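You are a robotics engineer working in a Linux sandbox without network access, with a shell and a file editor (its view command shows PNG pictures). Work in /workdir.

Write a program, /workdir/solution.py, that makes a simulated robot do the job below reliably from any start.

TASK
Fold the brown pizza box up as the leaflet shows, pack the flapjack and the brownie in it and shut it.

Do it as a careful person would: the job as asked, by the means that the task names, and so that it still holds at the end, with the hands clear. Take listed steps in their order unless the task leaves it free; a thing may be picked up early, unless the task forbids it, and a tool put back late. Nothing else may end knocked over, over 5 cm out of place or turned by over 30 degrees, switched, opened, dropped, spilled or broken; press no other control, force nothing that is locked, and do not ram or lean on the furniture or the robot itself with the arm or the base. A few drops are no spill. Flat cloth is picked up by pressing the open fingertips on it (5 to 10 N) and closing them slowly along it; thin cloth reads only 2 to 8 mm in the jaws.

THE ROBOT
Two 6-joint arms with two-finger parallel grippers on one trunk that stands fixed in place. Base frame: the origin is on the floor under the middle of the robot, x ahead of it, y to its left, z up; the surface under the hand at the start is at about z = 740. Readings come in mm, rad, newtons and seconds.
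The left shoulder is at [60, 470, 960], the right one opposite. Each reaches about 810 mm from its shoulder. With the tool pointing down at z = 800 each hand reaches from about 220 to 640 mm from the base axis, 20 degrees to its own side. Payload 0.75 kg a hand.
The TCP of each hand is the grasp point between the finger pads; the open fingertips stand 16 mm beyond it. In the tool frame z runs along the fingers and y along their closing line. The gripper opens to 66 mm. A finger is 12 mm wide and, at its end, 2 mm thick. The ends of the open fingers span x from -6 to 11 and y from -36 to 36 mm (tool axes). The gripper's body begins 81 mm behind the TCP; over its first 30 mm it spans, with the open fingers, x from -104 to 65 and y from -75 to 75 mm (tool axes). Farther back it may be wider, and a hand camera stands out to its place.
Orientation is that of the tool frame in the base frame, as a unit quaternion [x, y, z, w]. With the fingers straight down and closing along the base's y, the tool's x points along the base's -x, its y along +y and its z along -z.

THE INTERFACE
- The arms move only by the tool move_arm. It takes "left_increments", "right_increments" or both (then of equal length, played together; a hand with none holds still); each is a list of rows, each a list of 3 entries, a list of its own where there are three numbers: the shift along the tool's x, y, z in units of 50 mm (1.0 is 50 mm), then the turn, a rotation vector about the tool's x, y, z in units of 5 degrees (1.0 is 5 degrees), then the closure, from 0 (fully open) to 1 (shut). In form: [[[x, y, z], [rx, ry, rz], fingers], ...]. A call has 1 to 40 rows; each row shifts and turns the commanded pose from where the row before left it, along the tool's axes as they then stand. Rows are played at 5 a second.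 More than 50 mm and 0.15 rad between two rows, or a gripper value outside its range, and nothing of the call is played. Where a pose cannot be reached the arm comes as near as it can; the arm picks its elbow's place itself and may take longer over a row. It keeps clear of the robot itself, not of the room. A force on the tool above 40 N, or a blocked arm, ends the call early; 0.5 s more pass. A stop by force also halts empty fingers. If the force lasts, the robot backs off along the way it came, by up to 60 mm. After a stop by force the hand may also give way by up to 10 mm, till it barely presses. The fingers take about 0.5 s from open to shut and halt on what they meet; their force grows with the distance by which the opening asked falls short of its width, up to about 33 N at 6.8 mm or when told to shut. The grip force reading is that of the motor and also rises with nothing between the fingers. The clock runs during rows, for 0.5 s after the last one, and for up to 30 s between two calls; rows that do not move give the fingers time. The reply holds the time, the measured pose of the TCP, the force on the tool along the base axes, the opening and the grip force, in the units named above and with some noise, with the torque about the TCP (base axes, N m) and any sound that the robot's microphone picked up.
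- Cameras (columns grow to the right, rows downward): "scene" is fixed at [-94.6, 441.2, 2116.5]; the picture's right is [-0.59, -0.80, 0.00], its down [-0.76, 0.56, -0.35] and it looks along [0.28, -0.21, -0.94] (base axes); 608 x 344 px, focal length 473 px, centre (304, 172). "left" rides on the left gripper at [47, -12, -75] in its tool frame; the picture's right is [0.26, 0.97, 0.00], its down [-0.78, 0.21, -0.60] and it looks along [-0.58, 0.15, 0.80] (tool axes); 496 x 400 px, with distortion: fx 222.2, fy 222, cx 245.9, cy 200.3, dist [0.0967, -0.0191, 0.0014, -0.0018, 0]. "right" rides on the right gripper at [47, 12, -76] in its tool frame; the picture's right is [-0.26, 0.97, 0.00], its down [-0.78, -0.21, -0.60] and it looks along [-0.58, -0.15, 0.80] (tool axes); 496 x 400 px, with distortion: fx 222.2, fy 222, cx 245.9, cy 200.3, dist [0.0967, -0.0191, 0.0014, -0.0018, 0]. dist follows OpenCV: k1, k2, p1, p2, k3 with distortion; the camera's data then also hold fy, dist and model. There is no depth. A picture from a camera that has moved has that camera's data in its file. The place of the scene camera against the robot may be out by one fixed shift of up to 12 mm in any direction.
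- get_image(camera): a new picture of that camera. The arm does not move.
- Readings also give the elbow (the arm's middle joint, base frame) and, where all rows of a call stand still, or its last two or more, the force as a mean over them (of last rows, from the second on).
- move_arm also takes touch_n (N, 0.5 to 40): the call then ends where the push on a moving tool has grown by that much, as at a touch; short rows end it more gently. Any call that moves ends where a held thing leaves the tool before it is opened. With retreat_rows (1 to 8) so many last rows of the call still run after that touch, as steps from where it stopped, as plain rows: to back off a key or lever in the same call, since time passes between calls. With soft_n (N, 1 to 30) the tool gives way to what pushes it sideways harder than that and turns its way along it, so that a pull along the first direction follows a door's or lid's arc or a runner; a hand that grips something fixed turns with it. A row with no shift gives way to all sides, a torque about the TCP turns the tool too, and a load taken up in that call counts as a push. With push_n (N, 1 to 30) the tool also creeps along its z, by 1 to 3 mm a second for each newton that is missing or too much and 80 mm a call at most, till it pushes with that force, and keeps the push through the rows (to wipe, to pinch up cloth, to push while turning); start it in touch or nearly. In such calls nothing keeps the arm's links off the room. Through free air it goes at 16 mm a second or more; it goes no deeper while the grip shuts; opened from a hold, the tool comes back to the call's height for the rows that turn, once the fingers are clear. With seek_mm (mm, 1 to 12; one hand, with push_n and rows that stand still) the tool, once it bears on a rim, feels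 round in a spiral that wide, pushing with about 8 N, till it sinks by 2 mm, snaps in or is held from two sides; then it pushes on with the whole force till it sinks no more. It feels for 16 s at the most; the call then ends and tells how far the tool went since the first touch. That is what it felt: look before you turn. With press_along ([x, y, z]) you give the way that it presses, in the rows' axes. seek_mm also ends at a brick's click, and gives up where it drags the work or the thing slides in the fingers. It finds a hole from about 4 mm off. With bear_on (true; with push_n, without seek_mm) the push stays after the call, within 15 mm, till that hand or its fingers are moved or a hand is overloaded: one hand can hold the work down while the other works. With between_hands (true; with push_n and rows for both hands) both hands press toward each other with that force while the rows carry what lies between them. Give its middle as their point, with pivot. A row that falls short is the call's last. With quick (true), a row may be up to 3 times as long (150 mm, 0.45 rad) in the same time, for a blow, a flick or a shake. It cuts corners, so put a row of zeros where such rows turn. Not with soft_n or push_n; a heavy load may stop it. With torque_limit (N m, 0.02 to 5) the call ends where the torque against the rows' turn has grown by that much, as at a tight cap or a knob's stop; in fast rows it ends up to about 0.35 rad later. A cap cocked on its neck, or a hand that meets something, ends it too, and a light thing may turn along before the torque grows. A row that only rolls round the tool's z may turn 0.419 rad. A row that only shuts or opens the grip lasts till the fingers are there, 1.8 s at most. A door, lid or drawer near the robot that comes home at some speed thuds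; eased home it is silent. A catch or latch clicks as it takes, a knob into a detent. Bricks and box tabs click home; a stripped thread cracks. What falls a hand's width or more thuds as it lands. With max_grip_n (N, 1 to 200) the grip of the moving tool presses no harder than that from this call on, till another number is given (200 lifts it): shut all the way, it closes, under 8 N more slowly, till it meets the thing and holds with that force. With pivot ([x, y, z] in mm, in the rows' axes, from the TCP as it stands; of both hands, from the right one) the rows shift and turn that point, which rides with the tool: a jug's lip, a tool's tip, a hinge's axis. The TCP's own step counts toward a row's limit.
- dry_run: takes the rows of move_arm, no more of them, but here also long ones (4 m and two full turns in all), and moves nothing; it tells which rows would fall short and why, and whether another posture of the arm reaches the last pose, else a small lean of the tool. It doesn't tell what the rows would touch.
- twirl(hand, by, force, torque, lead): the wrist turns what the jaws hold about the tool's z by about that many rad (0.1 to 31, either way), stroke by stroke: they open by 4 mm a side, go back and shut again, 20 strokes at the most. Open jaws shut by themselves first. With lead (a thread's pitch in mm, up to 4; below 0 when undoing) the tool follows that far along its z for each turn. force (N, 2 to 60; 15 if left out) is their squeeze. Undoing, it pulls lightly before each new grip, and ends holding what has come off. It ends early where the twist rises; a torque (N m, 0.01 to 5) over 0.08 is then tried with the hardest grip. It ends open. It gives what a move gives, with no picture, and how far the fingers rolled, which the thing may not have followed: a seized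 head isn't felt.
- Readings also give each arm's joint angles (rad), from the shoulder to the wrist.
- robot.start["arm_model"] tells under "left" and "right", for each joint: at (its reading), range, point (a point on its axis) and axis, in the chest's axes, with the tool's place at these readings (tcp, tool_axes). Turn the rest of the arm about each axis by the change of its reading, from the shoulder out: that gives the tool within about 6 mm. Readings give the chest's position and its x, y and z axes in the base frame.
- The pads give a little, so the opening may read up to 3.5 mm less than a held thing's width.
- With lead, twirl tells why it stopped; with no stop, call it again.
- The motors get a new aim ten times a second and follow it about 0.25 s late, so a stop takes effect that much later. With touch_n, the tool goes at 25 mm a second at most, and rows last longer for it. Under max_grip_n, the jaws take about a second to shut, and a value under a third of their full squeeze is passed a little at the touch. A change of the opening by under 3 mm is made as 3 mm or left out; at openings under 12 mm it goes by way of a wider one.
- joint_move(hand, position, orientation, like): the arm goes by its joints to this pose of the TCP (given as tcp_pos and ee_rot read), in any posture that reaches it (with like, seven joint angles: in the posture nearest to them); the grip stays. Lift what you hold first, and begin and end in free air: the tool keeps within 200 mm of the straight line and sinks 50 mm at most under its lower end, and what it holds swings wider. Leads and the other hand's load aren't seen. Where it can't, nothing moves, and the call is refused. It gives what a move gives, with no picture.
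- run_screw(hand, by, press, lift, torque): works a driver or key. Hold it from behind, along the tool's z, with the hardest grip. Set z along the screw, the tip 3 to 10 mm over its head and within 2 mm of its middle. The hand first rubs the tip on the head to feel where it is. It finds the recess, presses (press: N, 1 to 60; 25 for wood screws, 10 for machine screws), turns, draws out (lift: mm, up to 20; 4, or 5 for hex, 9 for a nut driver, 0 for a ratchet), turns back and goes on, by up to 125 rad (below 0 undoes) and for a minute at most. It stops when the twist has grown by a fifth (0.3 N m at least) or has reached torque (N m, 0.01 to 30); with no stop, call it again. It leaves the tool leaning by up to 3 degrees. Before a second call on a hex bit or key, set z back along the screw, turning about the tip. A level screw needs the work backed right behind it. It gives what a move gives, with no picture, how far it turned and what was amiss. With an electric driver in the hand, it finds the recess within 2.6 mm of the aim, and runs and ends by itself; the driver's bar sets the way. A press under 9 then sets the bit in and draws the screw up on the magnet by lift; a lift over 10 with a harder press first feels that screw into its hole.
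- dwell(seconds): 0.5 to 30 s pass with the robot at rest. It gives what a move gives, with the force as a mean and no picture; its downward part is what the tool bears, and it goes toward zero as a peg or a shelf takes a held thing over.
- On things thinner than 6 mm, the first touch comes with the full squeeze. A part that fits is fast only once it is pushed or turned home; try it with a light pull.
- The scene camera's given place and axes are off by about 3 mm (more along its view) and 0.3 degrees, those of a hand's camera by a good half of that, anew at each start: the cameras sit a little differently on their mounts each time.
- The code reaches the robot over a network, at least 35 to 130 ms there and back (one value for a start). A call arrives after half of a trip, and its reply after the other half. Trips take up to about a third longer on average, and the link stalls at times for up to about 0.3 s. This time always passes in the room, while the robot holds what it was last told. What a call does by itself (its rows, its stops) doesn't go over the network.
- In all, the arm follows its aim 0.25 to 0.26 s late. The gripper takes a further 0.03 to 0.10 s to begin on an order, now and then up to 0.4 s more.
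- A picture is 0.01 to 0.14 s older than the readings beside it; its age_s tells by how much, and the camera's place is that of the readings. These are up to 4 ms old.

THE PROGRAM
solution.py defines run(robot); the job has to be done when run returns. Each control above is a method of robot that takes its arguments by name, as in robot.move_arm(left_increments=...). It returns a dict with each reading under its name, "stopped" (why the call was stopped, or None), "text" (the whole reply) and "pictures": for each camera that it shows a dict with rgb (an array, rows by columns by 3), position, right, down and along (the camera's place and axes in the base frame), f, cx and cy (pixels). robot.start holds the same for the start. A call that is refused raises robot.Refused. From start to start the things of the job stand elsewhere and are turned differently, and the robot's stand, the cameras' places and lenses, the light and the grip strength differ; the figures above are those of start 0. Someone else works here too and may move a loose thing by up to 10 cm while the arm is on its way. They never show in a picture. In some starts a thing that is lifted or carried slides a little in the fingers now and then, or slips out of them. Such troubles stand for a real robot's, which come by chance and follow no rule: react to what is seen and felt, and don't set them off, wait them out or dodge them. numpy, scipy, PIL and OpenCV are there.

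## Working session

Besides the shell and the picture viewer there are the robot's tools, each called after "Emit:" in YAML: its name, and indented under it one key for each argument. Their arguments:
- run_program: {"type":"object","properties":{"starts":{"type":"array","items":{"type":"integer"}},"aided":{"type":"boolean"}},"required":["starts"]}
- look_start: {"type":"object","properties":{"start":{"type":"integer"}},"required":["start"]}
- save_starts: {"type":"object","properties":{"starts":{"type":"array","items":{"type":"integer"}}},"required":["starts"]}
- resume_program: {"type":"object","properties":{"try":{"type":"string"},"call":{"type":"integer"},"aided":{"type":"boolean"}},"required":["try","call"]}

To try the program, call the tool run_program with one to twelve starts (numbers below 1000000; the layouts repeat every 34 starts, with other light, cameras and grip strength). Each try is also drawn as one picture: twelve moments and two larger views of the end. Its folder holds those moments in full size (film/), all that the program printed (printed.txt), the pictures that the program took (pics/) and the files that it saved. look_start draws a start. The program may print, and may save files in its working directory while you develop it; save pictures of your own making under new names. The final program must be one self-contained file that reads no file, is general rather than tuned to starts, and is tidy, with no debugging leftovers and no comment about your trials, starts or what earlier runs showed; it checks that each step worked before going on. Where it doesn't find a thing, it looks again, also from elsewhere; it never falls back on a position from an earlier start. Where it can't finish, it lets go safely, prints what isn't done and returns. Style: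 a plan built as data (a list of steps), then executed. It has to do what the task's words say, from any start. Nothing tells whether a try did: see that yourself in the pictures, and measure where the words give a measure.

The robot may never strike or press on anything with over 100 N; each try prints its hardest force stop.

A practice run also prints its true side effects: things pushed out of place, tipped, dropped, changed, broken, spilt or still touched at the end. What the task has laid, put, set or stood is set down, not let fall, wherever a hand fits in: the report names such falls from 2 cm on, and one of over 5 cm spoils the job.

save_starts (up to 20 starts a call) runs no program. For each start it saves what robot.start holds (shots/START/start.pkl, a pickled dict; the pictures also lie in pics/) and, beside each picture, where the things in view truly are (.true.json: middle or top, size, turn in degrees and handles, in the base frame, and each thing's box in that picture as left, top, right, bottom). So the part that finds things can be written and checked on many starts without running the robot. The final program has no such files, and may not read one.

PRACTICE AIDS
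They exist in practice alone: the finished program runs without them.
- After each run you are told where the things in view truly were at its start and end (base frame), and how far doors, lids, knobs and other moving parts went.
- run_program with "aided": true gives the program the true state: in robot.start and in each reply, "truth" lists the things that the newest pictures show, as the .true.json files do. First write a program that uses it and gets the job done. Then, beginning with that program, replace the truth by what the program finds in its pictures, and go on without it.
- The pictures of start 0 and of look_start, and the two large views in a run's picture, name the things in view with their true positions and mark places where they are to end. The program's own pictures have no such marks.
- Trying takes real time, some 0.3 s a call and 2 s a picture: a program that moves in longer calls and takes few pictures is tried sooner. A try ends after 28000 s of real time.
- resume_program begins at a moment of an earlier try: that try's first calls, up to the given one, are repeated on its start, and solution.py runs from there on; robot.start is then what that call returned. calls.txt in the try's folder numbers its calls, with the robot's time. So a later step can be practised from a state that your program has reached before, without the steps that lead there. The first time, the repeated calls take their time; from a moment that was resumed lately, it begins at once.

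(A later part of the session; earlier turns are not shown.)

```bash
cd /workdir && cat src/a_geometry.py src/b_arm.py src/c_box.py
```

```text
"""Fold the pizza box as its leaflet shows, pack the two bars in it and shut it.

Lengths are in mm, angles in degrees, forces in N. Poses are 4 x 4 matrices.
"""
import itertools
from contextlib import suppress
from dataclasses import dataclass, field, replace

import cv2
import numpy as np
from scipy import ndimage, optimize
from scipy.sparse import coo_matrix
from scipy.sparse.csgraph import dijkstra
from scipy.spatial import cKDTree
from scipy.spatial.distance import cdist
from scipy.spatial.transform import Rotation

TABLE = 740.0                          # height of the table top
PLATE_FRONT, PLATE_TOP = 175.0, 850.0  # the robot's mounting plate, with the room that it keeps round it


class Trouble(Exception):
    """A step did not work."""


# ---------------------------------------------------------------- geometry

inv = np.linalg.inv
norm = np.linalg.norm


def sin(degrees):
    return np.sin(np.radians(degrees))


def cos(degrees):
    return np.cos(np.radians(degrees))


def atan(y, x):
    return np.degrees(np.arctan2(y, x))


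def acos(x):
    return np.degrees(np.arccos(np.clip(x, -1, 1)))


def wrap(degrees, period=360):
    return (degrees + period / 2) % period - period / 2


def unit(v):
    return v / (norm(v, axis=-1, keepdims=True) + 1e-12)


def shift(x=0.0, y=0.0, z=0.0):
    xyz = np.stack(np.broadcast_arrays(x, y, z), -1)
    m = np.tile(np.eye(4), xyz.shape[:-1] + (1, 1))
    m[..., :3, 3] = xyz
    return m


def turn(axis, degrees):
    i, j = {'x': (1, 2), 'y': (2, 0), 'z': (0, 1)}[axis]
    m = np.tile(np.eye(4), np.shape(degrees) + (1, 1))
    m[..., i, i] = m[..., j, j] = cos(degrees)
    m[..., j, i] = sin(degrees)
    m[..., i, j] = -m[..., j, i]
    return m


def frame(position, axes):
    m = shift(*position)
    m[:3, :3] = axes
    return m


def on_table(x, y, yaw):
    return shift(x, y, TABLE) @ turn('z', yaw)


def place_of(pose):
    """x, y and yaw of a pose that lies on the table."""
    return np.array([pose[0, 3], pose[1, 3], atan(pose[1, 0], pose[0, 0])])


def from_vector(v):
    """The pose given by a shift and a rotation vector."""
    return frame(v[:3], Rotation.from_rotvec(v[3:], degrees=True).as_matrix())


def to_vector(pose):
    return np.r_[pose[:3, 3], Rotation.from_matrix(pose[:3, :3]).as_rotvec(degrees=True)]


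def apply(pose, points):
    return points @ np.swapaxes(pose[..., :3, :3], -1, -2) + pose[..., None, :3, 3]


def between(a, b, mm, degrees):
    """Poses from just after a up to b, no farther apart than given."""
    v = to_vector(inv(a) @ b)
    count = int(np.ceil(max(norm(v[:3]) / mm, norm(v[3:]) / degrees, 1e-3)))
    return [a @ from_vector(v * k / count) for k in range(1, count + 1)]


def grid(*axes):
    return np.stack(np.meshgrid(*axes, indexing='ij'), -1).reshape(-1, len(axes)).astype(float)


def pointing(azimuth, tilt, roll=0.0):
    """Fingers lean toward the azimuth, away from straight down; at roll 0 the jaws close across that way."""
    return turn('z', azimuth) @ turn('y', 180 - tilt) @ turn('z', roll)


# ---------------------------------------------------------------- the arms

OPEN = 66.0
FULL_GRIP = 200
TIP = shift(5, 0, 16)                  # between the finger ends, from the TCP; all hand poses are of this point
AXES = 'zyyzyz'
LIMITS = np.array([[-120, -95, 15, -168, 27, -168], [120, 68, 168, 168, 119, 168]])  # the wrist stays bent one way
REACH = 601.0                          # shoulder to wrist
STIFFNESS = 1.3                        # N for each mm that the fingers are off their aim, roughly
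SAG = np.array([0, -.15, -.17, -.34, -.17, 0])        # degrees per N m of the arm's own weight
GIVE = np.array([.63, .26, .27, .57, .54, 2.9])       # degrees per N m of load
MOST_GIVE = 5.2                                       # with more, the arm counts as blocked
PLAY = np.array([.24, .04, .14, .19, .17, .34])       # degrees by which friction holds a joint back ...
PLAY_PER_WEIGHT = np.array([0, .09, .13, 0, 0, 0])    # ... and more per N m that it bears

# The hand as balls (x, y, z, radius). The fingers' y counts from their pads.
FINGER_BALLS = np.array([[0, 1, -6, 6], [-2, 3, -22, 10], [-5, 6, -45, 16], [-8, 10, -72, 22]], float)
BODY_BALLS = np.array([[x, y, -115, 27] for x in (-21, 3) for y in (-55, -19, 19, 55)]
                      + [[42, y, -107, 24] for y in (-10, 10)]
                      + [[-62, 0, -142, 36], [-98, 0, -142, 36]]
                      + [[-8, 0, z, 38] for z in (-160, -195, -228)], float)
FOREARM_BALLS = np.array([[0, 0, z, 36] for z in range(0, 290, 40)], float)
UPPER_ARM_BALLS = 5


def hand_balls(gap):
    finger = FINGER_BALLS + [0, gap / 2, 0, 0]
    return np.vstack([finger, finger * [1, -1, 1, 1], BODY_BALLS])


UPPER_HAND = hand_balls(0)[:, 2] < -30
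ARM = slice(len(UPPER_HAND), None)     # the balls of forearm and upper arm


def placed(pose, balls):
    centres = apply(pose, balls[..., :3])
    return np.concatenate([centres, np.broadcast_to(balls[..., 3:], centres.shape[:-1] + (1,))], -1)


def apart(a, b):
    """The gap between each of the balls a and the nearest of the balls b."""
    flat = a.reshape(-1, 4)
    gaps = [(cdist(some[:, :3], b[:, :3]) - b[:, 3]).min(1) for some in np.array_split(flat, len(flat) // 2000 + 1)]
    return (np.concatenate(gaps) - flat[:, 3]).reshape(a.shape[:-1])


@dataclass
class Way:
    """A waypoint of one hand."""
    pose: np.ndarray
    gap: float = OPEN
    load: tuple = (0, 0, 0)            # the force that the fingers are to exert there
    pace: float = 20                   # mm a row
    rest: int = 0                      # rows to stand still there

    def within(self, pose):
        return replace(self, pose=pose @ self.pose, load=pose[:3, :3] @ self.load)


class Arm:
    """Kinematics and compliance of one arm. Joint angles are true ones, and alike for both sides."""

    def __init__(self, name, start):
        self.name = name
        self.side = 1 if name == 'left' else -1
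        model = start['arm_model'][name]
        point = np.array(model['point'])
        self.shoulder = point[1] + np.round(start['chest position'])
        upper = point[3] - point[1]
        self.upper, self.fore = norm(upper), norm(point[5] - point[3])
        self.bend = atan(norm(upper[:2]), upper[2]) - np.degrees(model['at'][1])
        self.hand = shift(z=norm(model['tcp'] - point[5])) @ TIP
        self.offset = np.zeros(6)      # true minus read joint angles
        self.seat = np.eye(4)          # takes the arm from where it should be mounted to where it is
        self.lean = np.zeros(6)        # the way that each joint last turned
        self.load = np.zeros(3)
        self.read(start)
        self.gap = OPEN if self.width > OPEN - 3 else self.width
        self.mount = inv(self.read_tip) @ camera_pose(start['pictures'][name])   # as the robot takes it to be
        self.camera = self.mount       # as it is found to be
        self.sync()

    def frames(self, q):
        """The frames of the six joints and of the fingertips."""
        links = [shift(), shift(self.upper * sin(self.bend), 0, self.upper * cos(self.bend)),
                 shift(z=self.fore), shift(), shift(), self.hand]
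        frames = [self.seat @ shift(*self.shoulder)]
        for j, link in enumerate(links):
            joint = frames.pop() @ turn(AXES[j], q[..., j])
            frames += [joint, joint @ link]
        return frames

    def forward(self, q):
        return self.frames(q)[-1]

    def solve(self, tip):
        """Joint angles for these poses, and how far inside the arm's range they lie (about in mm)."""
        wrist = inv(self.seat) @ tip @ inv(self.hand)
        w = wrist[..., :3, 3] - self.shoulder
        out, far = norm(w[..., :2], axis=-1), norm(w, axis=-1)
        azimuth, rise = atan(w[..., 1], w[..., 0]), atan(w[..., 2], out)
        excess = self.upper ** 2 - self.fore ** 2
        lift = 90 - self.bend - rise - acos((far ** 2 + excess) / (2 * self.upper * far))
        pitch = 90 - rise + acos((far ** 2 - excess) / (2 * self.fore * far))
        m = turn('y', -pitch) @ turn('z', -azimuth) @ wrist
        q = np.stack([azimuth, lift, pitch - lift, atan(m[..., 1, 2], m[..., 0, 2]),
                      acos(m[..., 2, 2]), atan(m[..., 2, 1], -m[..., 2, 0])], -1)
        return q, np.minimum(self.slack(q), np.minimum(REACH - far, out - 170))

    @staticmethod
    def slack(q):
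        housing = np.maximum(88 - q[..., 4], 125 - np.abs(q[..., 5]))   # it meets the forearm
        return 2 * np.minimum(np.minimum(q - LIMITS[0], LIMITS[1] - q).min(-1), housing)

    def balls(self, q, gap):
        """The hand, then forearm and upper arm, as balls."""
        frames = self.frames(q)
        upper = np.array([[0, 0, z, 45] for z in np.linspace(0, self.upper, UPPER_ARM_BALLS)])
        return np.concatenate([placed(frames[-1], hand_balls(gap)), placed(frames[2], FOREARM_BALLS),
                               placed(frames[1], upper)], -2)

    def read(self, reply):
        axes = Rotation.from_quat(reply[self.name + '_ee_rot']).as_matrix()
        self.read_tip = frame(reply[self.name + '_tcp_pos'], axes) @ TIP
        self.q = self.solve(self.seat @ self.read_tip)[0] + self.offset
        self.tip = self.forward(self.q)
        self.width, self.force = reply[self.name + '_grip_width'], np.array(reply[self.name + '_wrist_force'])

    def sync(self):
        """Take the place that the unloaded arm has got to as the one that it was sent to."""
        self.goal, self.load = self.q, np.zeros(3)
        self.sent = self.command(self.goal)

    def command(self, q):
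        """The TCP pose to ask for, so that the soft joints come to rest at q under the present load."""
        frames = self.frames(q)
        at = np.array([f[:3, 3] for f in frames])
        axes = np.array([f[:3, 'xyz'.index(a)] for f, a in zip(frames, AXES)])

        def torque(point, force, joints):
            return (np.cross(point - at[:6], force) * axes).sum(1) * (np.arange(6) < joints) / 1000

        weight = (torque((at[1] + at[2]) / 2, [0, 0, -7.8], 2) + torque((at[2] + at[3]) / 2, [0, 0, -7.8], 4)
                  + torque(apply(frames[6], np.array([[-5, 0, -136]]))[0], [0, 0, -8.8], 6))
        give = GIVE * torque(at[6], self.load, 6)
        give /= max(1, abs(give).max() / MOST_GIVE)
        ahead = SAG * weight + give + self.lean * (PLAY + PLAY_PER_WEIGHT * abs(weight))
        return inv(self.seat) @ self.forward(q - self.offset + ahead) @ inv(TIP)

    def rows_to(self, q):
        self.lean = np.clip(self.lean + (q - self.goal) / .11, -1, 1)
        self.goal, rows = q, []
        for pose in between(self.sent, self.command(q), 48, 8.3):
            step = to_vector(inv(self.sent) @ pose)
            rows.append([(step[:3] / 50).tolist(), (step[3:] / 5).tolist(), float(1 - self.gap / OPEN)])
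            self.sent = pose
        return rows

    def rows(self, ways):
        """Rows for move_arm that lead through the waypoints on straight lines."""
        rows = []
        for way in ways:
            poses = between(self.forward(self.goal), way.pose, way.pace, 6)
            loads = np.linspace(self.load, way.load, len(poses) + 1)[1:]
            self.gap = way.gap
            for pose, self.load in zip(poses, loads):
                q, slack = self.solve(pose)
                if slack < -10 or abs(q - self.goal).max() > 40:
                    raise Trouble(f'the {self.name} hand cannot reach')
                rows += self.rows_to(q)
            for _ in range(way.rest):
                rows += self.rows_to(self.goal)
        return rows

    def brace(self, load, count):
        """So many rows in which the hand stays where it is and comes to exert that force."""
        rows = []
        for self.load in np.linspace(self.load, load, count + 1)[1:]:
            rows += self.rows_to(self.goal)
        return rows

    def swing(self, a, b):
        """Joint angles on the straight way in joint space from just after a up to b."""
        tips = self.forward(np.linspace(a, b, 9))[:, :3, 3]
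        count = max(norm(np.diff(tips, axis=0), axis=1).max() * 8 / 44, norm(b - a) / 8.5, 1)
        return np.linspace(a, b, int(np.ceil(count)) + 1)[1:]


def camera_pose(picture):
    return frame(picture['position'], Rotation.from_matrix(
        np.array([picture['right'], picture['down'], picture['along']]).T).as_matrix())


# ---------------------------------------------------------------- the things
# Box frame: origin under the middle of the base, x to the right side wall, y toward the lid.

CARD = 3.0


@dataclass
class Panel:
    outline: np.ndarray                # on the flat blank
    parent: str = ''
    hinge: tuple = (0, 0, 0)           # a point of the crease, and the way from the panel across it

    @property
    def crease(self):
        """A frame on the table under the crease, its x pointing away from the panel."""
        return shift(*self.hinge[:2]) @ turn('z', self.hinge[2])


def both_sides(half):
    return np.array(half + [(-x, y) for x, y in reversed(half)], float)


def blank_panels():
    panels = {
        'base': Panel(both_sides([(86.5, -91.5), (86.5, 91.5)])),
        'front wall': Panel(both_sides([(88, -148.5), (88, -91.5)]), 'base', (0, -91.5, 90)),
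        'wall top': Panel(both_sides([(84.2, -155.4), (84.2, -148.5)]), 'front wall', (0, -148.5, 90)),
        'inner wall': Panel(both_sides([(34, -211.5), (35, -214.5), (63, -214.5), (64, -211.5), (81.4, -211.5),
                                        (84.2, -155.4)]), 'wall top', (0, -155.4, 90)),
        'back wall': Panel(both_sides([(88, 91.5), (88, 148.5)]), 'base', (0, 91.5, -90)),
        'lid': Panel(both_sides([(83.5, 148.5), (83.5, 322)]), 'back wall', (0, 148.5, -90)),
        'flap': Panel(both_sides([(78.3, 322), (66.4, 372)]), 'lid', (0, 322, -90)),
    }
    wall = np.array([(86.5, -88.3), (144.2, -88.3), (144.2, 88.3), (86.5, 88.3)])
    ear = np.array([(89, 88.3), (142.4, 88.3), (142.4, 126.5), (132.5, 148.2), (89, 148.2)])
    wing = np.array([(82, 154), (92, 156.7), (104, 164.3), (115.5, 178.5), (124, 192.5), (132, 209.5), (132, 296.5),
                     (82, 316.3)])
    for side, u in (('right', 1), ('left', -1)):
        panels[f'{side} wall'] = Panel(wall * [u, 1], 'base', (86.5 * u, 0, 90 + 90 * u))
        panels[f'{side} wing'] = Panel(wing * [u, 1], 'lid', (82 * u, 250, 90 + 90 * u))
        for end, v in (('back', 1), ('front', -1)):
            panels[f'{side} {end} ear'] = Panel(ear * [u, v], f'{side} wall', (86.5 * u, 88.3 * v, -90 * v))
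    return panels


def rim(outline, spacing, inset=0.0):
    """Points along an outline, and the way outward at each."""
    ahead = np.roll(outline, -1, 0)
    sense = np.sign((outline[:, 0] * ahead[:, 1] - outline[:, 1] * ahead[:, 0]).sum())
    points, normals = [], []
    for a, b in zip(outline, ahead):
        length, along = norm(b - a), unit(b - a)
        if length > 3 * inset:
            for s in np.linspace(inset, length - inset, int((length - 2 * inset) / spacing + 1.5)):
                points.append(a + along * s)
                normals.append(sense * np.array([along[1], -along[0]]))
    return np.array(points), np.array(normals)


def with_column(points, value):
    return np.c_[points, np.broadcast_to(value, len(points))]


class Shape:
    """Flat panels joined by creases. Its state is x, y, yaw and one angle for each panel."""

    def __init__(self, panels, thickness):
        self.panels, self.thickness, self.names = panels, thickness, list(panels)
        self.pivots = [p.crease @ shift(z=thickness / 2) for p in panels.values()]
        rims = [rim(p.outline, 5, 3) for p in panels.values()]
        self.rim, self.normal = np.vstack([r[0] for r in rims]), np.vstack([r[1] for r in rims])
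        self.owner = np.concatenate([np.full(len(r[0]), k) for k, r in enumerate(rims)])
        self.border = [rim(p.outline, 20)[0] for p in panels.values()]

    def parts(self, state):
        """For each panel, the pose that takes it from the flat blank to its place."""
        poses = {'': on_table(state[..., 0], state[..., 1], state[..., 2])}
        for k, ((name, panel), pivot) in enumerate(zip(self.panels.items(), self.pivots)):
            poses[name] = poses[panel.parent] @ pivot @ turn('y', state[..., 3 + k]) @ inv(pivot)
        return np.stack([poses[name] for name in self.names], -3)

    def state(self, angles, place=(0, 0, 0)):
        return np.r_[place, [angles.get(name, 0.0) for name in self.names]]

    def balls(self, state, without=()):
        points = []
        for name, pose, border in zip(self.names, self.parts(state), self.border):
            middle = border.mean(0)
            for scale in (1, .65, .3) if np.ptp(border, axis=0).min() > 100 else (1,):
                if name not in without:
                    points.append(apply(pose, with_column(middle + scale * (border - middle), self.thickness / 2)))
        return with_column(np.vstack(points), self.thickness / 2)


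BOX = Shape(blank_panels(), CARD)
BAR = Shape({'bar': Panel(both_sides([(26, -62.5), (26, 62.5)]))}, 16.0)
BAR_BALLS = BAR.balls(BAR.state({})) - [0, 0, TABLE, 0]


class Thing:
    """What is believed about one thing: its state and the covariance of that."""

    def __init__(self, shape, place):
        self.shape, self.state = shape, shape.state({}, place)
        self.cov = np.eye(len(self.state)) * 1e-6
        self.parking = 6.0             # what it costs to lay it aside, where a move of the box costs about 3
        self.handed_on = False         # it has been laid down for the other arm to take

    @property
    def pose(self):
        return on_table(*self.state[:3])

    @property
    def angles(self):
        return dict(zip(self.shape.names, self.state[3:]))

    def expect(self, index, value, spread):
        self.state[index] = value
        self.cov[index], self.cov[:, index] = 0, 0
        self.cov[index, index] = np.square(spread)

    def expect_place(self, place, mm, degrees):
        self.expect([0, 1, 2], place, [mm, mm, degrees])

    def expect_angles(self, angles, spread):
        for name, angle in angles.items():
            self.expect(3 + self.shape.names.index(name), angle, spread)

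    def loosen(self, mm, degrees):
        self.expect_place(self.state[:3], mm, degrees)

    def balls(self):
        return self.shape.balls(self.state)
```

```bash
cd /workdir && cat src/d_vision.py src/e_rig.py
```

```text
# ---------------------------------------------------------------- seeing

LEAFLET_WIDTH, LEAFLET_HEIGHT, LEAFLET_LEAN = 420.0, 265.0, 27.0
TABLE_FRONT, TABLE_BACK, TABLE_END = -450.0, 250.0, 650.0     # the table's edges, from the leaflet's lower edge
CELL = 4.0
MAP_X, MAP_Y = np.arange(-100, 1000, CELL), np.arange(-700, 900, CELL)
MAP = grid(MAP_X, MAP_Y).reshape(len(MAP_X), len(MAP_Y), 2)


class View:
    """A picture and the camera that took it."""

    def __init__(self, picture, arm=None):
        self.lens, self.arm = picture, arm
        self.read_q = arm.solve(arm.seat @ camera_pose(picture) @ inv(arm.mount))[0] if arm else None
        self.rgb = picture['rgb'].astype(np.float32)
        total = self.rgb.sum(2)
        self.brown = cv2.GaussianBlur((self.rgb[..., 0] - self.rgb[..., 2]) / (total + 30), (0, 0), .8)
        self.light = cv2.GaussianBlur(total / 3, (0, 0), .8)
        self.dark = .45 * np.percentile(self.light, 70)

    @property
    def pose(self):
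        if self.arm is None:
            return camera_pose(self.lens)
        return self.arm.forward(self.read_q + self.arm.offset) @ self.arm.camera

    def project(self, points, pose):
        d = apply(inv(pose), points)
        depth = np.maximum(d[..., 2], 1)
        x, y = d[..., 0] / depth, d[..., 1] / depth
        k1, k2, p1, p2, _ = self.lens.get('dist', [0] * 5)
        r2 = np.minimum(x * x + y * y, 3)
        radial, near = 1 + k1 * r2 + k2 * r2 * r2, r2 < 3
        x, y = (x * radial + near * (2 * p1 * x * y + p2 * (r2 + 2 * x * x)),
                y * radial + near * (2 * p2 * x * y + p1 * (r2 + 2 * y * y)))
        f, fy = self.lens['f'], self.lens.get('fy', self.lens['f'])
        return np.stack([x * f + self.lens['cx'], y * fy + self.lens['cy']], -1).clip(-3e4, 3e4)

    def in_the_open(self, points):
        """Which points the robot's plate does not hide."""
        eye = self.pose[:3, 3]
        crossing = points[..., 0] + (eye[0] - points[..., 0]) * (PLATE_TOP - 15 - TABLE) / max(eye[2] - TABLE, 120)
        return crossing > PLATE_FRONT - 10

    def silhouette(self, shape, state, pose):
        mask = np.zeros(self.light.shape, np.uint8)
        for part, border in zip(shape.parts(state), shape.border):
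            for z in np.linspace(0, shape.thickness, 2 + int(shape.thickness / 4)):
                corners = self.project(apply(part, with_column(border, z)), pose)
                cv2.fillPoly(mask, [np.round(corners * 16).astype(np.int32)], 1, shift=4)
        return mask

    def from_above(self, image, height=0.0):
        """The image laid out on the map of the table; not a number where it shows nothing."""
        points = with_column(MAP.reshape(-1, 2), TABLE + height)
        pixels = self.project(points, self.pose)
        pixels[~self.in_the_open(points)] = -9
        pixels = pixels.reshape(MAP.shape).astype(np.float32)
        return cv2.remap(image, pixels, None, cv2.INTER_LINEAR, borderValue=[np.nan] * 3)


def sample(image, pixels, outside=np.nan):
    return ndimage.map_coordinates(image, [pixels[..., 1], pixels[..., 0]], output=float, order=1, cval=outside)


def match_outline(view, shape, state, pose, reach):
    """Look for the step from brown to grey across the shape's silhouette, up to so many pixels off.

    Gives the points of the rim that ought to show, their panels, the way outward in the picture,
    and the pixels where the step was found (not a number where none was).
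    """
    parts = shape.parts(state)[shape.owner]

    def world(points, z):
        return apply(parts, with_column(points, z)[:, None])[:, 0]

    def pixels(points, z):
        return view.project(world(points, z), pose)

    middle = pixels(shape.rim, shape.thickness / 2)
    along = pixels(shape.rim + shape.normal[:, ::-1] * [-1, 1], shape.thickness / 2) - middle
    outward = unit(along[:, ::-1] * [-1, 1])
    facing = ((pixels(shape.rim + shape.normal, shape.thickness / 2) - middle) * outward).sum(1)
    outward *= np.sign(facing)[:, None]
    height = shape.thickness * (((pixels(shape.rim, shape.thickness) - middle) * outward).sum(1) > 0)
    at = pixels(shape.rim, height)
    covered = view.silhouette(shape, state, pose)
    shows = (abs(facing) > .12 * norm(along, axis=1)) & view.in_the_open(world(shape.rim, 0))
    for step in (2, 4):
        shows &= sample(covered, at + step * outward, 1) < .3
    shows &= (sample(view.light, at + 3 * outward, 0) > view.dark) & (sample(view.light, at - 3 * outward, 0) > 0)
    at, outward = at[shows], outward[shows]

    steps = np.arange(-reach - 3, reach + 3.1, .5)
    line = at[:, None] + outward[:, None] * steps[:, None]
    brown, light = sample(view.brown, line), sample(view.light, line)
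    clear = (brown[:, :-12] - brown[:, 12:] > .06) & (light[:, 12:] > view.dark)
    slope = np.where(clear, brown[:, 4:-8] - brown[:, 8:-4], 0)
    best, each = slope.argmax(1).clip(1, slope.shape[1] - 2), np.arange(len(at))
    before, peak, after = (slope[each, best + k] for k in (-1, 0, 1))
    found = (peak > .025) & (peak >= np.maximum(before, after))
    off = steps[6:-6][best] + .25 * (before - after) / np.minimum(before - 2 * peak + after, -1e-9)
    target = at + outward * np.where(found, off, np.nan)[:, None]
    return with_column(shape.rim, height)[shows], shape.owner[shows], outward, target


@dataclass
class Fit:
    state: np.ndarray
    cov: np.ndarray
    camera: np.ndarray
    camera_cov: np.ndarray
    due: int                           # points of the rim that ought to lie on an edge in the picture
    hits: int                          # those that do

    @property
    def share(self):
        return self.hits / max(self.due, 1)


def fit_outline(view, shape, state, cov, camera_spread, reaches):
    """The state of a thing and the pose of the camera that best explain its silhouette in a picture."""
    size, pose = len(state), view.pose
    start = np.r_[state, np.zeros(6)]
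    prior = np.diag(np.r_[np.zeros(size), np.asarray(camera_spread, float) ** -2])
    prior[:size, :size] = inv(cov)
    x, information, misses = start.copy(), prior, np.zeros(0)
    for reach in reaches:
        points, owner, outward, target = match_outline(view, shape, x[:size], pose @ from_vector(x[size:]), reach)
        found = np.isfinite(target[:, 0])
        misses = np.full(len(found), np.inf)
        if found.sum() < 8:
            break
        noise = max(.8, reach / 3)
        for _ in range(3):
            trials = x + .01 * np.vstack([np.zeros(len(x)), np.eye(len(x))])
            world = apply(shape.parts(trials[:, :size])[:, owner[found]], points[found, None])[..., 0, :]
            cameras = pose @ np.array([from_vector(v) for v in trials[:, size:]])
            errors = ((view.project(world, cameras) - target[found]) * outward[found]).sum(-1)
            slopes = (errors[1:] - errors[0]) / .01
            weights = 1 / (1 + (errors[0] / max(.6, reach / 5)) ** 2) / noise ** 2
            information = prior + (slopes * weights) @ slopes.T
            x -= np.linalg.solve(information, slopes @ (weights * errors[0]) + prior @ (x - start))
        misses[found] = abs(errors[0])
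    cov = inv(information)
    return Fit(x[:size], cov[:size, :size], pose @ from_vector(x[size:]), cov[size:, size:], len(misses),
               int((misses < 1.3).sum()))


def table_map(views, height=0.0):
    """Colours on the map, as multiples of the table's own; not a number where no picture shows anything."""
    layers = [np.full(MAP.shape[:2] + (3,), np.nan)]
    for view in views:
        brown, light, rgb = (view.from_above(image, height) for image in (view.brown, view.light, view.rgb))
        lit = (light > view.dark) & (norm(MAP - [400, 100], axis=-1) < 450)
        if lit.sum() > 300:
            grey = np.percentile(brown[lit], 20)
            shown = (light > view.dark) | (brown > grey + .1)
            layers.append(np.where(shown[..., None], rgb / np.median(rgb[lit & (brown <= grey + .01)], 0), np.nan))
    layers = np.sort(layers, 0)
    count = np.isfinite(layers).sum(0, keepdims=True)
    return sum(np.take_along_axis(layers, k, 0)[0] for k in (count // 2, (count - 1) // 2)) / 2


def brownness(colours):
    return (colours[..., 0] - colours[..., 2]) / colours.sum(-1)


def vote(values, level, width):
    """From -1 well below the level to 1 well above it, and 0 where nothing is known."""
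    return np.nan_to_num(np.clip((values - level) / width, -1, 1)).astype(np.float32)


def best_places(evidence, stencil, yaws, count, spacing):
    """The places (score, x, y, yaw) where a stencil, given for each yaw, agrees best with a map."""
    scores = np.array([cv2.filter2D(evidence, -1, stencil(yaw), borderType=cv2.BORDER_CONSTANT) for yaw in yaws])
    places = []
    for _ in range(count):
        k, i, j = np.unravel_index(scores.argmax(), scores.shape)
        places.append((scores[k, i, j], MAP_X[i], MAP_Y[j], yaws[k]))
        alike = abs(wrap(yaws - yaws[k])) < spacing[1]
        scores[alike[:, None, None] & (norm(MAP - MAP[i, j], axis=-1) < spacing[0])] = -np.inf
    return places


def footprint_stencil(shape, angles, fringe):
    """Weights that add up to 1 over the shape as seen from above, and to -1 over a fringe round it."""
    def stencil(yaw):
        parts = shape.parts(shape.state(angles, (0, 0, yaw)))
        borders = [apply(p, with_column(b, 0))[:, 1::-1] / CELL for p, b in zip(parts, shape.border)]
        half = int(max(abs(b).max() for b in borders) + fringe / CELL + 2)
        inside = np.zeros((2 * half + 1,) * 2, np.uint8)
        for border in borders:
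            cv2.fillPoly(inside, [np.round((border + half) * 16).astype(np.int32)], 1, shift=4)
        around = (ndimage.distance_transform_edt(1 - inside) <= fringe / CELL) & (inside == 0)
        return (inside / inside.sum() - around / around.sum()).astype(np.float32)
    return stencil


WIDE = (30, 30, 20, 12, 8, 5, 3, 3)
NARROW = (10, 10, 6, 4, 3, 3)
SCENE = [7, 7, 7, .3, .3, .3]          # how far a camera's pose may be out: the scene's,
LOOSE = [12, 12, 12, 4, 4, 4]          # a hand's before its arm is calibrated,
TIGHT = [1, 1, 1, .2, .2, .2]          # and after


def find_box(views, angles, yaws, hand_spread):
    """The box, folded by these angles, or None. The first view is the scene's."""
    evidence = vote(brownness(table_map(views)), .09, .03)
    best, most = None, 60
    for _, *place in best_places(evidence, footprint_stencil(BOX, angles, 40), yaws, 4, (60, 40)):
        box, score = Thing(BOX, place), 0
        box.expect_place(place, 25, 6)
        box.expect_angles({name: angle for name, angle in angles.items() if angle}, 3)
        for view in views:
            fit = fit_outline(view, BOX, box.state, box.cov, *((hand_spread, WIDE) if view.arm else (SCENE, NARROW)))
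            score += fit.hits * fit.share ** 2
            if fit.hits > 25 and fit.share > .45:
                box.state, box.cov = fit.state, fit.cov
        if score > most:
            best, most = box, score
    return best


def find_leaflet(colours):
    """A frame at the middle of the leaflet's lower edge, or None."""
    def stencil(yaw):
        cells = grid(*[np.arange(-70, 71) * CELL] * 2)
        deep, along = (cells @ turn('z', yaw)[:2, :2]).T
        within = abs(along) < LEAFLET_WIDTH / 2
        paper = within & (deep > 0) & (deep < 14)
        front = within & (deep < 0) & (deep > -24)
        ends = ~within & (abs(along) < LEAFLET_WIDTH / 2 + 50) & (abs(deep) < 14)
        return (paper / paper.sum() - (front / front.sum() + ends / ends.sum()) / 2).reshape(141, 141).astype(np.float32)

    score, *place = best_places(vote(colours[..., 2], 1.25, .2), stencil, np.arange(-90, 91, 1.5), 1, (0, 0))[0]
    return on_table(*place) if score > 1 else None


def find_bars(views, room, count):
    """Up to so many bars that lie on the table outside the box."""
    cells = with_column(MAP.reshape(-1, 2), TABLE)
    deep, along, _ = apply(inv(room.leaflet), cells).T
    hidden = (deep > -5) & (abs(along) < LEAFLET_WIDTH / 2 + deep / 3) | (room.support(cells) < -25)
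    hidden |= apart(with_column(cells, 0), room.box.balls() * [1, 1, 0, 1] + [0, 0, TABLE, 0]) < 16
    evidence = vote(brownness(table_map(views, BAR.thickness / 2)), .075, .03)
    evidence[hidden.reshape(evidence.shape)] = -1
    bars = []
    for score, *place in best_places(evidence, footprint_stencil(BAR, {}, 16), np.arange(-90, 90, 6.), count, (50, 181)):
        bar = Thing(BAR, place)
        bar.expect_place(place, 8, 6)
        if score > .8 and sum(track(view, bar) for view in views if view.arm):
            bars.append(bar)
    return bars


def track(view, thing, reaches=NARROW):
    """Correct the belief about a thing by a picture. Tells whether the picture shows it where it was thought to be."""
    fit = fit_outline(view, thing.shape, thing.state, thing.cov, TIGHT, reaches)
    if fit.hits < 20 or fit.share < .55:
        return False
    thing.state, thing.cov = fit.state, fit.cov
    return True


def calibrate(arms, views, blank):
    """Find the joint offsets and camera mounts that make all hand views agree on one flat blank. Tells whether they do."""
    joints, camera, seat = [1, .4, .55, 3, 1.8, 3], [1.3, 1.3, 3, .15, .15, .15], [4.5, 4.5, 1.5, .25, .25]
    spread = np.r_[np.tile(joints + camera + seat, 2), 30, 30, 6]
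    place = blank.state[:3].copy()
    x = np.zeros(len(spread))

    def adopt(x):
        for arm, part in zip(arms, x[:-3].reshape(2, -1)):
            arm.offset, arm.camera = part[:6].copy(), arm.mount @ from_vector(part[6:12])
            arm.seat = shift(*arm.shoulder) @ from_vector(np.r_[part[12:], 0]) @ shift(*-arm.shoulder)
        blank.expect_place(place + x[-3:], .01, .001)

    def misfits(x):
        adopt(x)
        return np.concatenate([x / spread] + [weight @ to_vector(inv(blank.pose @ seen) @ view.pose)
                                              for view, seen, weight in sights])

    for reaches in (WIDE, WIDE[2:], NARROW):
        adopt(x)
        sights = []
        for view in views:
            fit = fit_outline(view, BOX, blank.state, blank.cov, [20, 20, 20, 5, 5, 5], reaches)
            if fit.hits > 40 and fit.share > .55:
                cov = fit.camera_cov + np.diag([.4] * 3 + [.1] * 3) ** 2
                sights.append((view, inv(blank.pose) @ fit.camera, np.linalg.cholesky(inv(cov)).T))
        result = optimize.least_squares(misfits, x, loss='soft_l1', f_scale=2, x_scale=spread)
        x = result.x
    adopt(x)
    agree = [view.arm for view in views if fit_outline(view, BOX, blank.state, blank.cov, TIGHT, (3, 3)).share > .6]
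    return len(agree) >= .75 * len(views) and all(agree.count(arm) >= 4 for arm in arms)


# ---------------------------------------------------------------- the room and moving about in it


class Room:
    """Where everything is."""

    def __init__(self, shoulders):
        self.shoulders = np.array(shoulders)
        self.leaflet = None            # a frame at the middle of its lower edge, x toward the wall
        self.box, self.bars = None, []

    def clearance(self, balls, low=False):
        """The gap between each ball and the robot's mount, the leaflet and the wall. Low ones pass under the plate."""
        x, y, z, r = np.moveaxis(balls, -1, 0)
        aside = np.hypot(x - self.shoulders[0, 0], abs(y) - abs(self.shoulders[0, 1]))
        gap = np.minimum(np.maximum(x - PLATE_FRONT, z - PLATE_TOP), np.maximum(aside - 95, z - self.shoulders[0, 2] - 50))
        gap = np.where(low, np.hypot(x, y) - PLATE_FRONT, gap)
        if self.leaflet is None:
            return np.minimum(gap, z - TABLE - LEAFLET_HEIGHT - 10) - r
        deep, along, high = np.moveaxis(apply(inv(self.leaflet), balls[..., :3]), -1, 0)
        board = np.maximum(high * sin(LEAFLET_LEAN) - deep * cos(LEAFLET_LEAN),
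                           np.maximum(abs(along) - LEAFLET_WIDTH / 2, high - LEAFLET_HEIGHT))
        return np.minimum(gap, np.minimum(board - 10, TABLE_BACK - deep)) - r

    def support(self, points):
        """How far inside the table's edges these points lie."""
        deep, along, _ = np.moveaxis(apply(inv(self.leaflet), points), -1, 0)
        return np.minimum(np.minimum(deep - TABLE_FRONT, TABLE_BACK - deep), TABLE_END - abs(along))

    def loose_balls(self, but=None):
        return np.vstack([[0, 0, 0, 0]] + [thing.balls() for thing in [self.box] + self.bars if thing not in (None, but)])


def search_way(start, target, clear):
    """Postures from start to target with clear ways between them, found by growing branches from both ends; or None."""
    random, trees = np.random.default_rng(0), ([[start]], [[target]])
    for k in range(1200):
        own, other = trees[k % 2], trees[1 - k % 2]
        aim = np.clip((start + target) / 2 + random.normal(size=6) * [30, 30, 35, 50, 25, 70], *LIMITS)
        branch = min(own, key=lambda branch: norm(branch[-1] - aim))
        new = branch[-1] + 25 * unit(aim - branch[-1])
        if clear(branch[-1], new):
            own.append(branch + [new])
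            near = min(other, key=lambda branch: norm(branch[-1] - new))
            if clear(new, near[-1]):
                rest = (own[-1] + near[::-1])[::1 - k % 2 * 2]
                stops = [rest.pop(0)]
                while rest:
                    farthest = next((n for n in range(len(rest) - 1, 0, -1) if clear(stops[-1], rest[n])), 0)
                    stops, rest = stops + [rest[farthest]], rest[farthest + 1:]
                return stops
    return None


class Rig:
    """Both arms, their cameras and the room."""

    def __init__(self, robot):
        self.robot = robot
        self.arms = [Arm(name, robot.start) for name in ('left', 'right')]
        self.room = Room([arm.shoulder for arm in self.arms])
        self.heard = ''

    def other(self, arm):
        return self.arms[arm is self.arms[0]]

    def take(self, reply):
        for arm in self.arms:
            arm.read(reply)
        self.heard += ''.join(line for line in reply['text'].splitlines() if line.startswith('heard'))
        if reply['stopped']:
            for arm in self.arms:
                arm.sync()
            raise Trouble(f"stopped: {reply['stopped']}")

    def play(self, rows, **options):
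        """Play a list of rows for each arm, together."""
        count = max(map(len, rows.values()))
        for arm, own in rows.items():
            while len(own) < count:
                own += arm.rows_to(arm.goal)
        for k in range(0, count, 40):
            part = {arm.name + '_increments': own[k:k + 40] for arm, own in rows.items()}
            self.take(self.robot.move_arm(**part, **options))

    def go(self, arm, ways, within=np.eye(4), **options):
        self.play({arm: arm.rows([way.within(within) for way in ways])}, **options)

    def wait(self, seconds):
        self.take(self.robot.dwell(seconds=seconds))

    def look(self, arm=None):
        name = arm.name if arm else 'scene'
        return View(self.robot.get_image(camera=name)['pictures'][name], arm)

    def room_for(self, arm, q, gap, bar=None, grip=None):
        """How near the arm, and the bar that it holds in that grip, come to anything at each of these postures."""
        balls, other = arm.balls(q, gap), self.other(arm)
        if bar:
            balls = np.concatenate([placed(arm.forward(q) @ inv(grip), BAR_BALLS), balls], -2)
        near = apart(balls, other.balls(other.q, other.gap)) - 10
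        outer = balls[..., :-UPPER_ARM_BALLS, :]
        things = np.minimum(apart(outer, self.room.loose_balls(bar)), outer[..., 2] - outer[..., 3] - TABLE)
        return np.minimum(near.min(-1), np.minimum(things, self.room.clearance(outer)).min(-1))

    def route(self, arm, start, target, gap, *load):
        """A clear way in joint space from one posture to another, or None."""
        def raised(q, by):
            up, slack = arm.solve(shift(z=by) @ arm.forward(q))
            return up if slack > 0 else q - [0, by / 12, 0, 0, 0, 0]

        def through(stops):
            return np.vstack([arm.swing(a, b) for a, b in zip(stops, stops[1:])])

        def clear(*stops):
            path = through(stops)
            return arm.slack(path).min() > slack and self.room_for(arm, path, gap, *load).min() >= needed

        needed = min(20, self.room_for(arm, np.array([start, target]), gap, *load).min() - 3)
        slack = min(0, arm.slack(start), arm.slack(target)) - 6
        middles = [raised((start + target) / 2, height) for height in (25, 60, 140)]
        options = [[]] + [[middle] for middle in middles] + [[raised(start, h), raised(target, h)] for h in (50, 120)]
        options += [[raised(start, h), via, raised(target, h)] for via in (middles[-1], self.home(arm)) for h in (0, 80)]
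        for vias in options:
            if clear(start, *vias, target):
                return through([start, *vias, target])
        needed = min(needed, 12)
        stops = search_way(start, target, clear)
        return stops and through(stops)

    def travel(self, arm, target, gap=None, *load):
        """Bring a hand through free air to a posture."""
        arm.gap = arm.gap if gap is None else gap
        path = self.route(arm, arm.goal, target, arm.gap, *load)
        if path is None:
            raise Trouble(f'no clear way for the {arm.name} hand')
        self.play({arm: [row for q in path for row in arm.rows_to(q)]})
        arm.sync()

    def travel_to(self, arm, pose, gap=None, *load):
        q, slack = arm.solve(pose)
        if slack < -10:
            raise Trouble(f'the {arm.name} hand cannot reach')
        self.travel(arm, q, gap, *load)

    @staticmethod
    def home(arm):
        return np.array([-10 * arm.side, -25, 95, 0, 85, 0])

    def go_home(self, arm):
        if abs(arm.goal - self.home(arm)).max() > 5:
            self.travel(arm, self.home(arm))

    def withdraw(self):
        """Let go, draw the fingers back the way they point, and take both arms home."""
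        for arm in sorted(self.arms, key=lambda arm: -arm.tip[2, 3]):
            if self.room_for(arm, arm.q[None], arm.gap)[0] < 15:
                gap = min(OPEN, arm.width + 8) if arm.width > 30 else 24 * (arm.width > 1)
                for back in (shift(z=25) @ arm.tip @ shift(z=-65), shift(z=70) @ arm.tip, arm.tip @ shift(z=-40)):
                    if arm.solve(back)[1] > -8:
                        self.go(arm, [Way(arm.tip, gap, rest=2), Way(back, gap, pace=12)], max_grip_n=FULL_GRIP)
                        break
        for arm in sorted(self.arms, key=lambda arm: -arm.tip[2, 3]):
            self.go_home(arm)

    def confirm(self, arm, thing):
        """Correct a thing's place by what the hand's camera shows of it now."""
        thing.loosen(4, 1.5)
        fit = fit_outline(self.look(arm), thing.shape, thing.state, thing.cov, TIGHT, NARROW)
        if fit.due >= 20:
            if fit.share < .45:
                raise Trouble('a thing is not where it was')
            thing.state, thing.cov = fit.state, fit.cov

    def look_over(self, target, aside=(0, 0), height=340):
        """A view of the target from as nearly above it, or above a point beside it, as a hand can get."""
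        options = []
        for arm in self.arms:
            q = self.viewpoints(arm, target, [height, height + 70], [0, 10, 20, 32, 45])
            off = norm((arm.forward(q) @ arm.camera)[:, :2, 3] - target[:2] - aside, axis=1)
            options += zip(off + norm(q - arm.goal, axis=1) / 3, itertools.repeat(arm), q)
        if not options:
            raise Trouble('no place to look from')
        _, arm, q = min(options, key=lambda option: option[0])
        self.go_home(self.other(arm))
        self.travel(arm, q, OPEN)
        view = self.look(arm)
        self.go_home(arm)
        return view

    def viewpoints(self, arm, target, distances, tilts):
        """Free postures in which the hand's camera has the target in view, clear of the fingers."""
        azimuth, tilt, roll, distance = grid(range(0, 360, 30), tilts, range(0, 360, 30), distances).T
        cameras = shift(*target) @ pointing(azimuth, tilt, roll) @ shift(z=-distance) @ turn('x', -14)
        q, slack = arm.solve(cameras @ inv(arm.camera))
        q = q[slack > 10]
        return q[self.room_for(arm, q, OPEN) > 25] if len(q) else q
```

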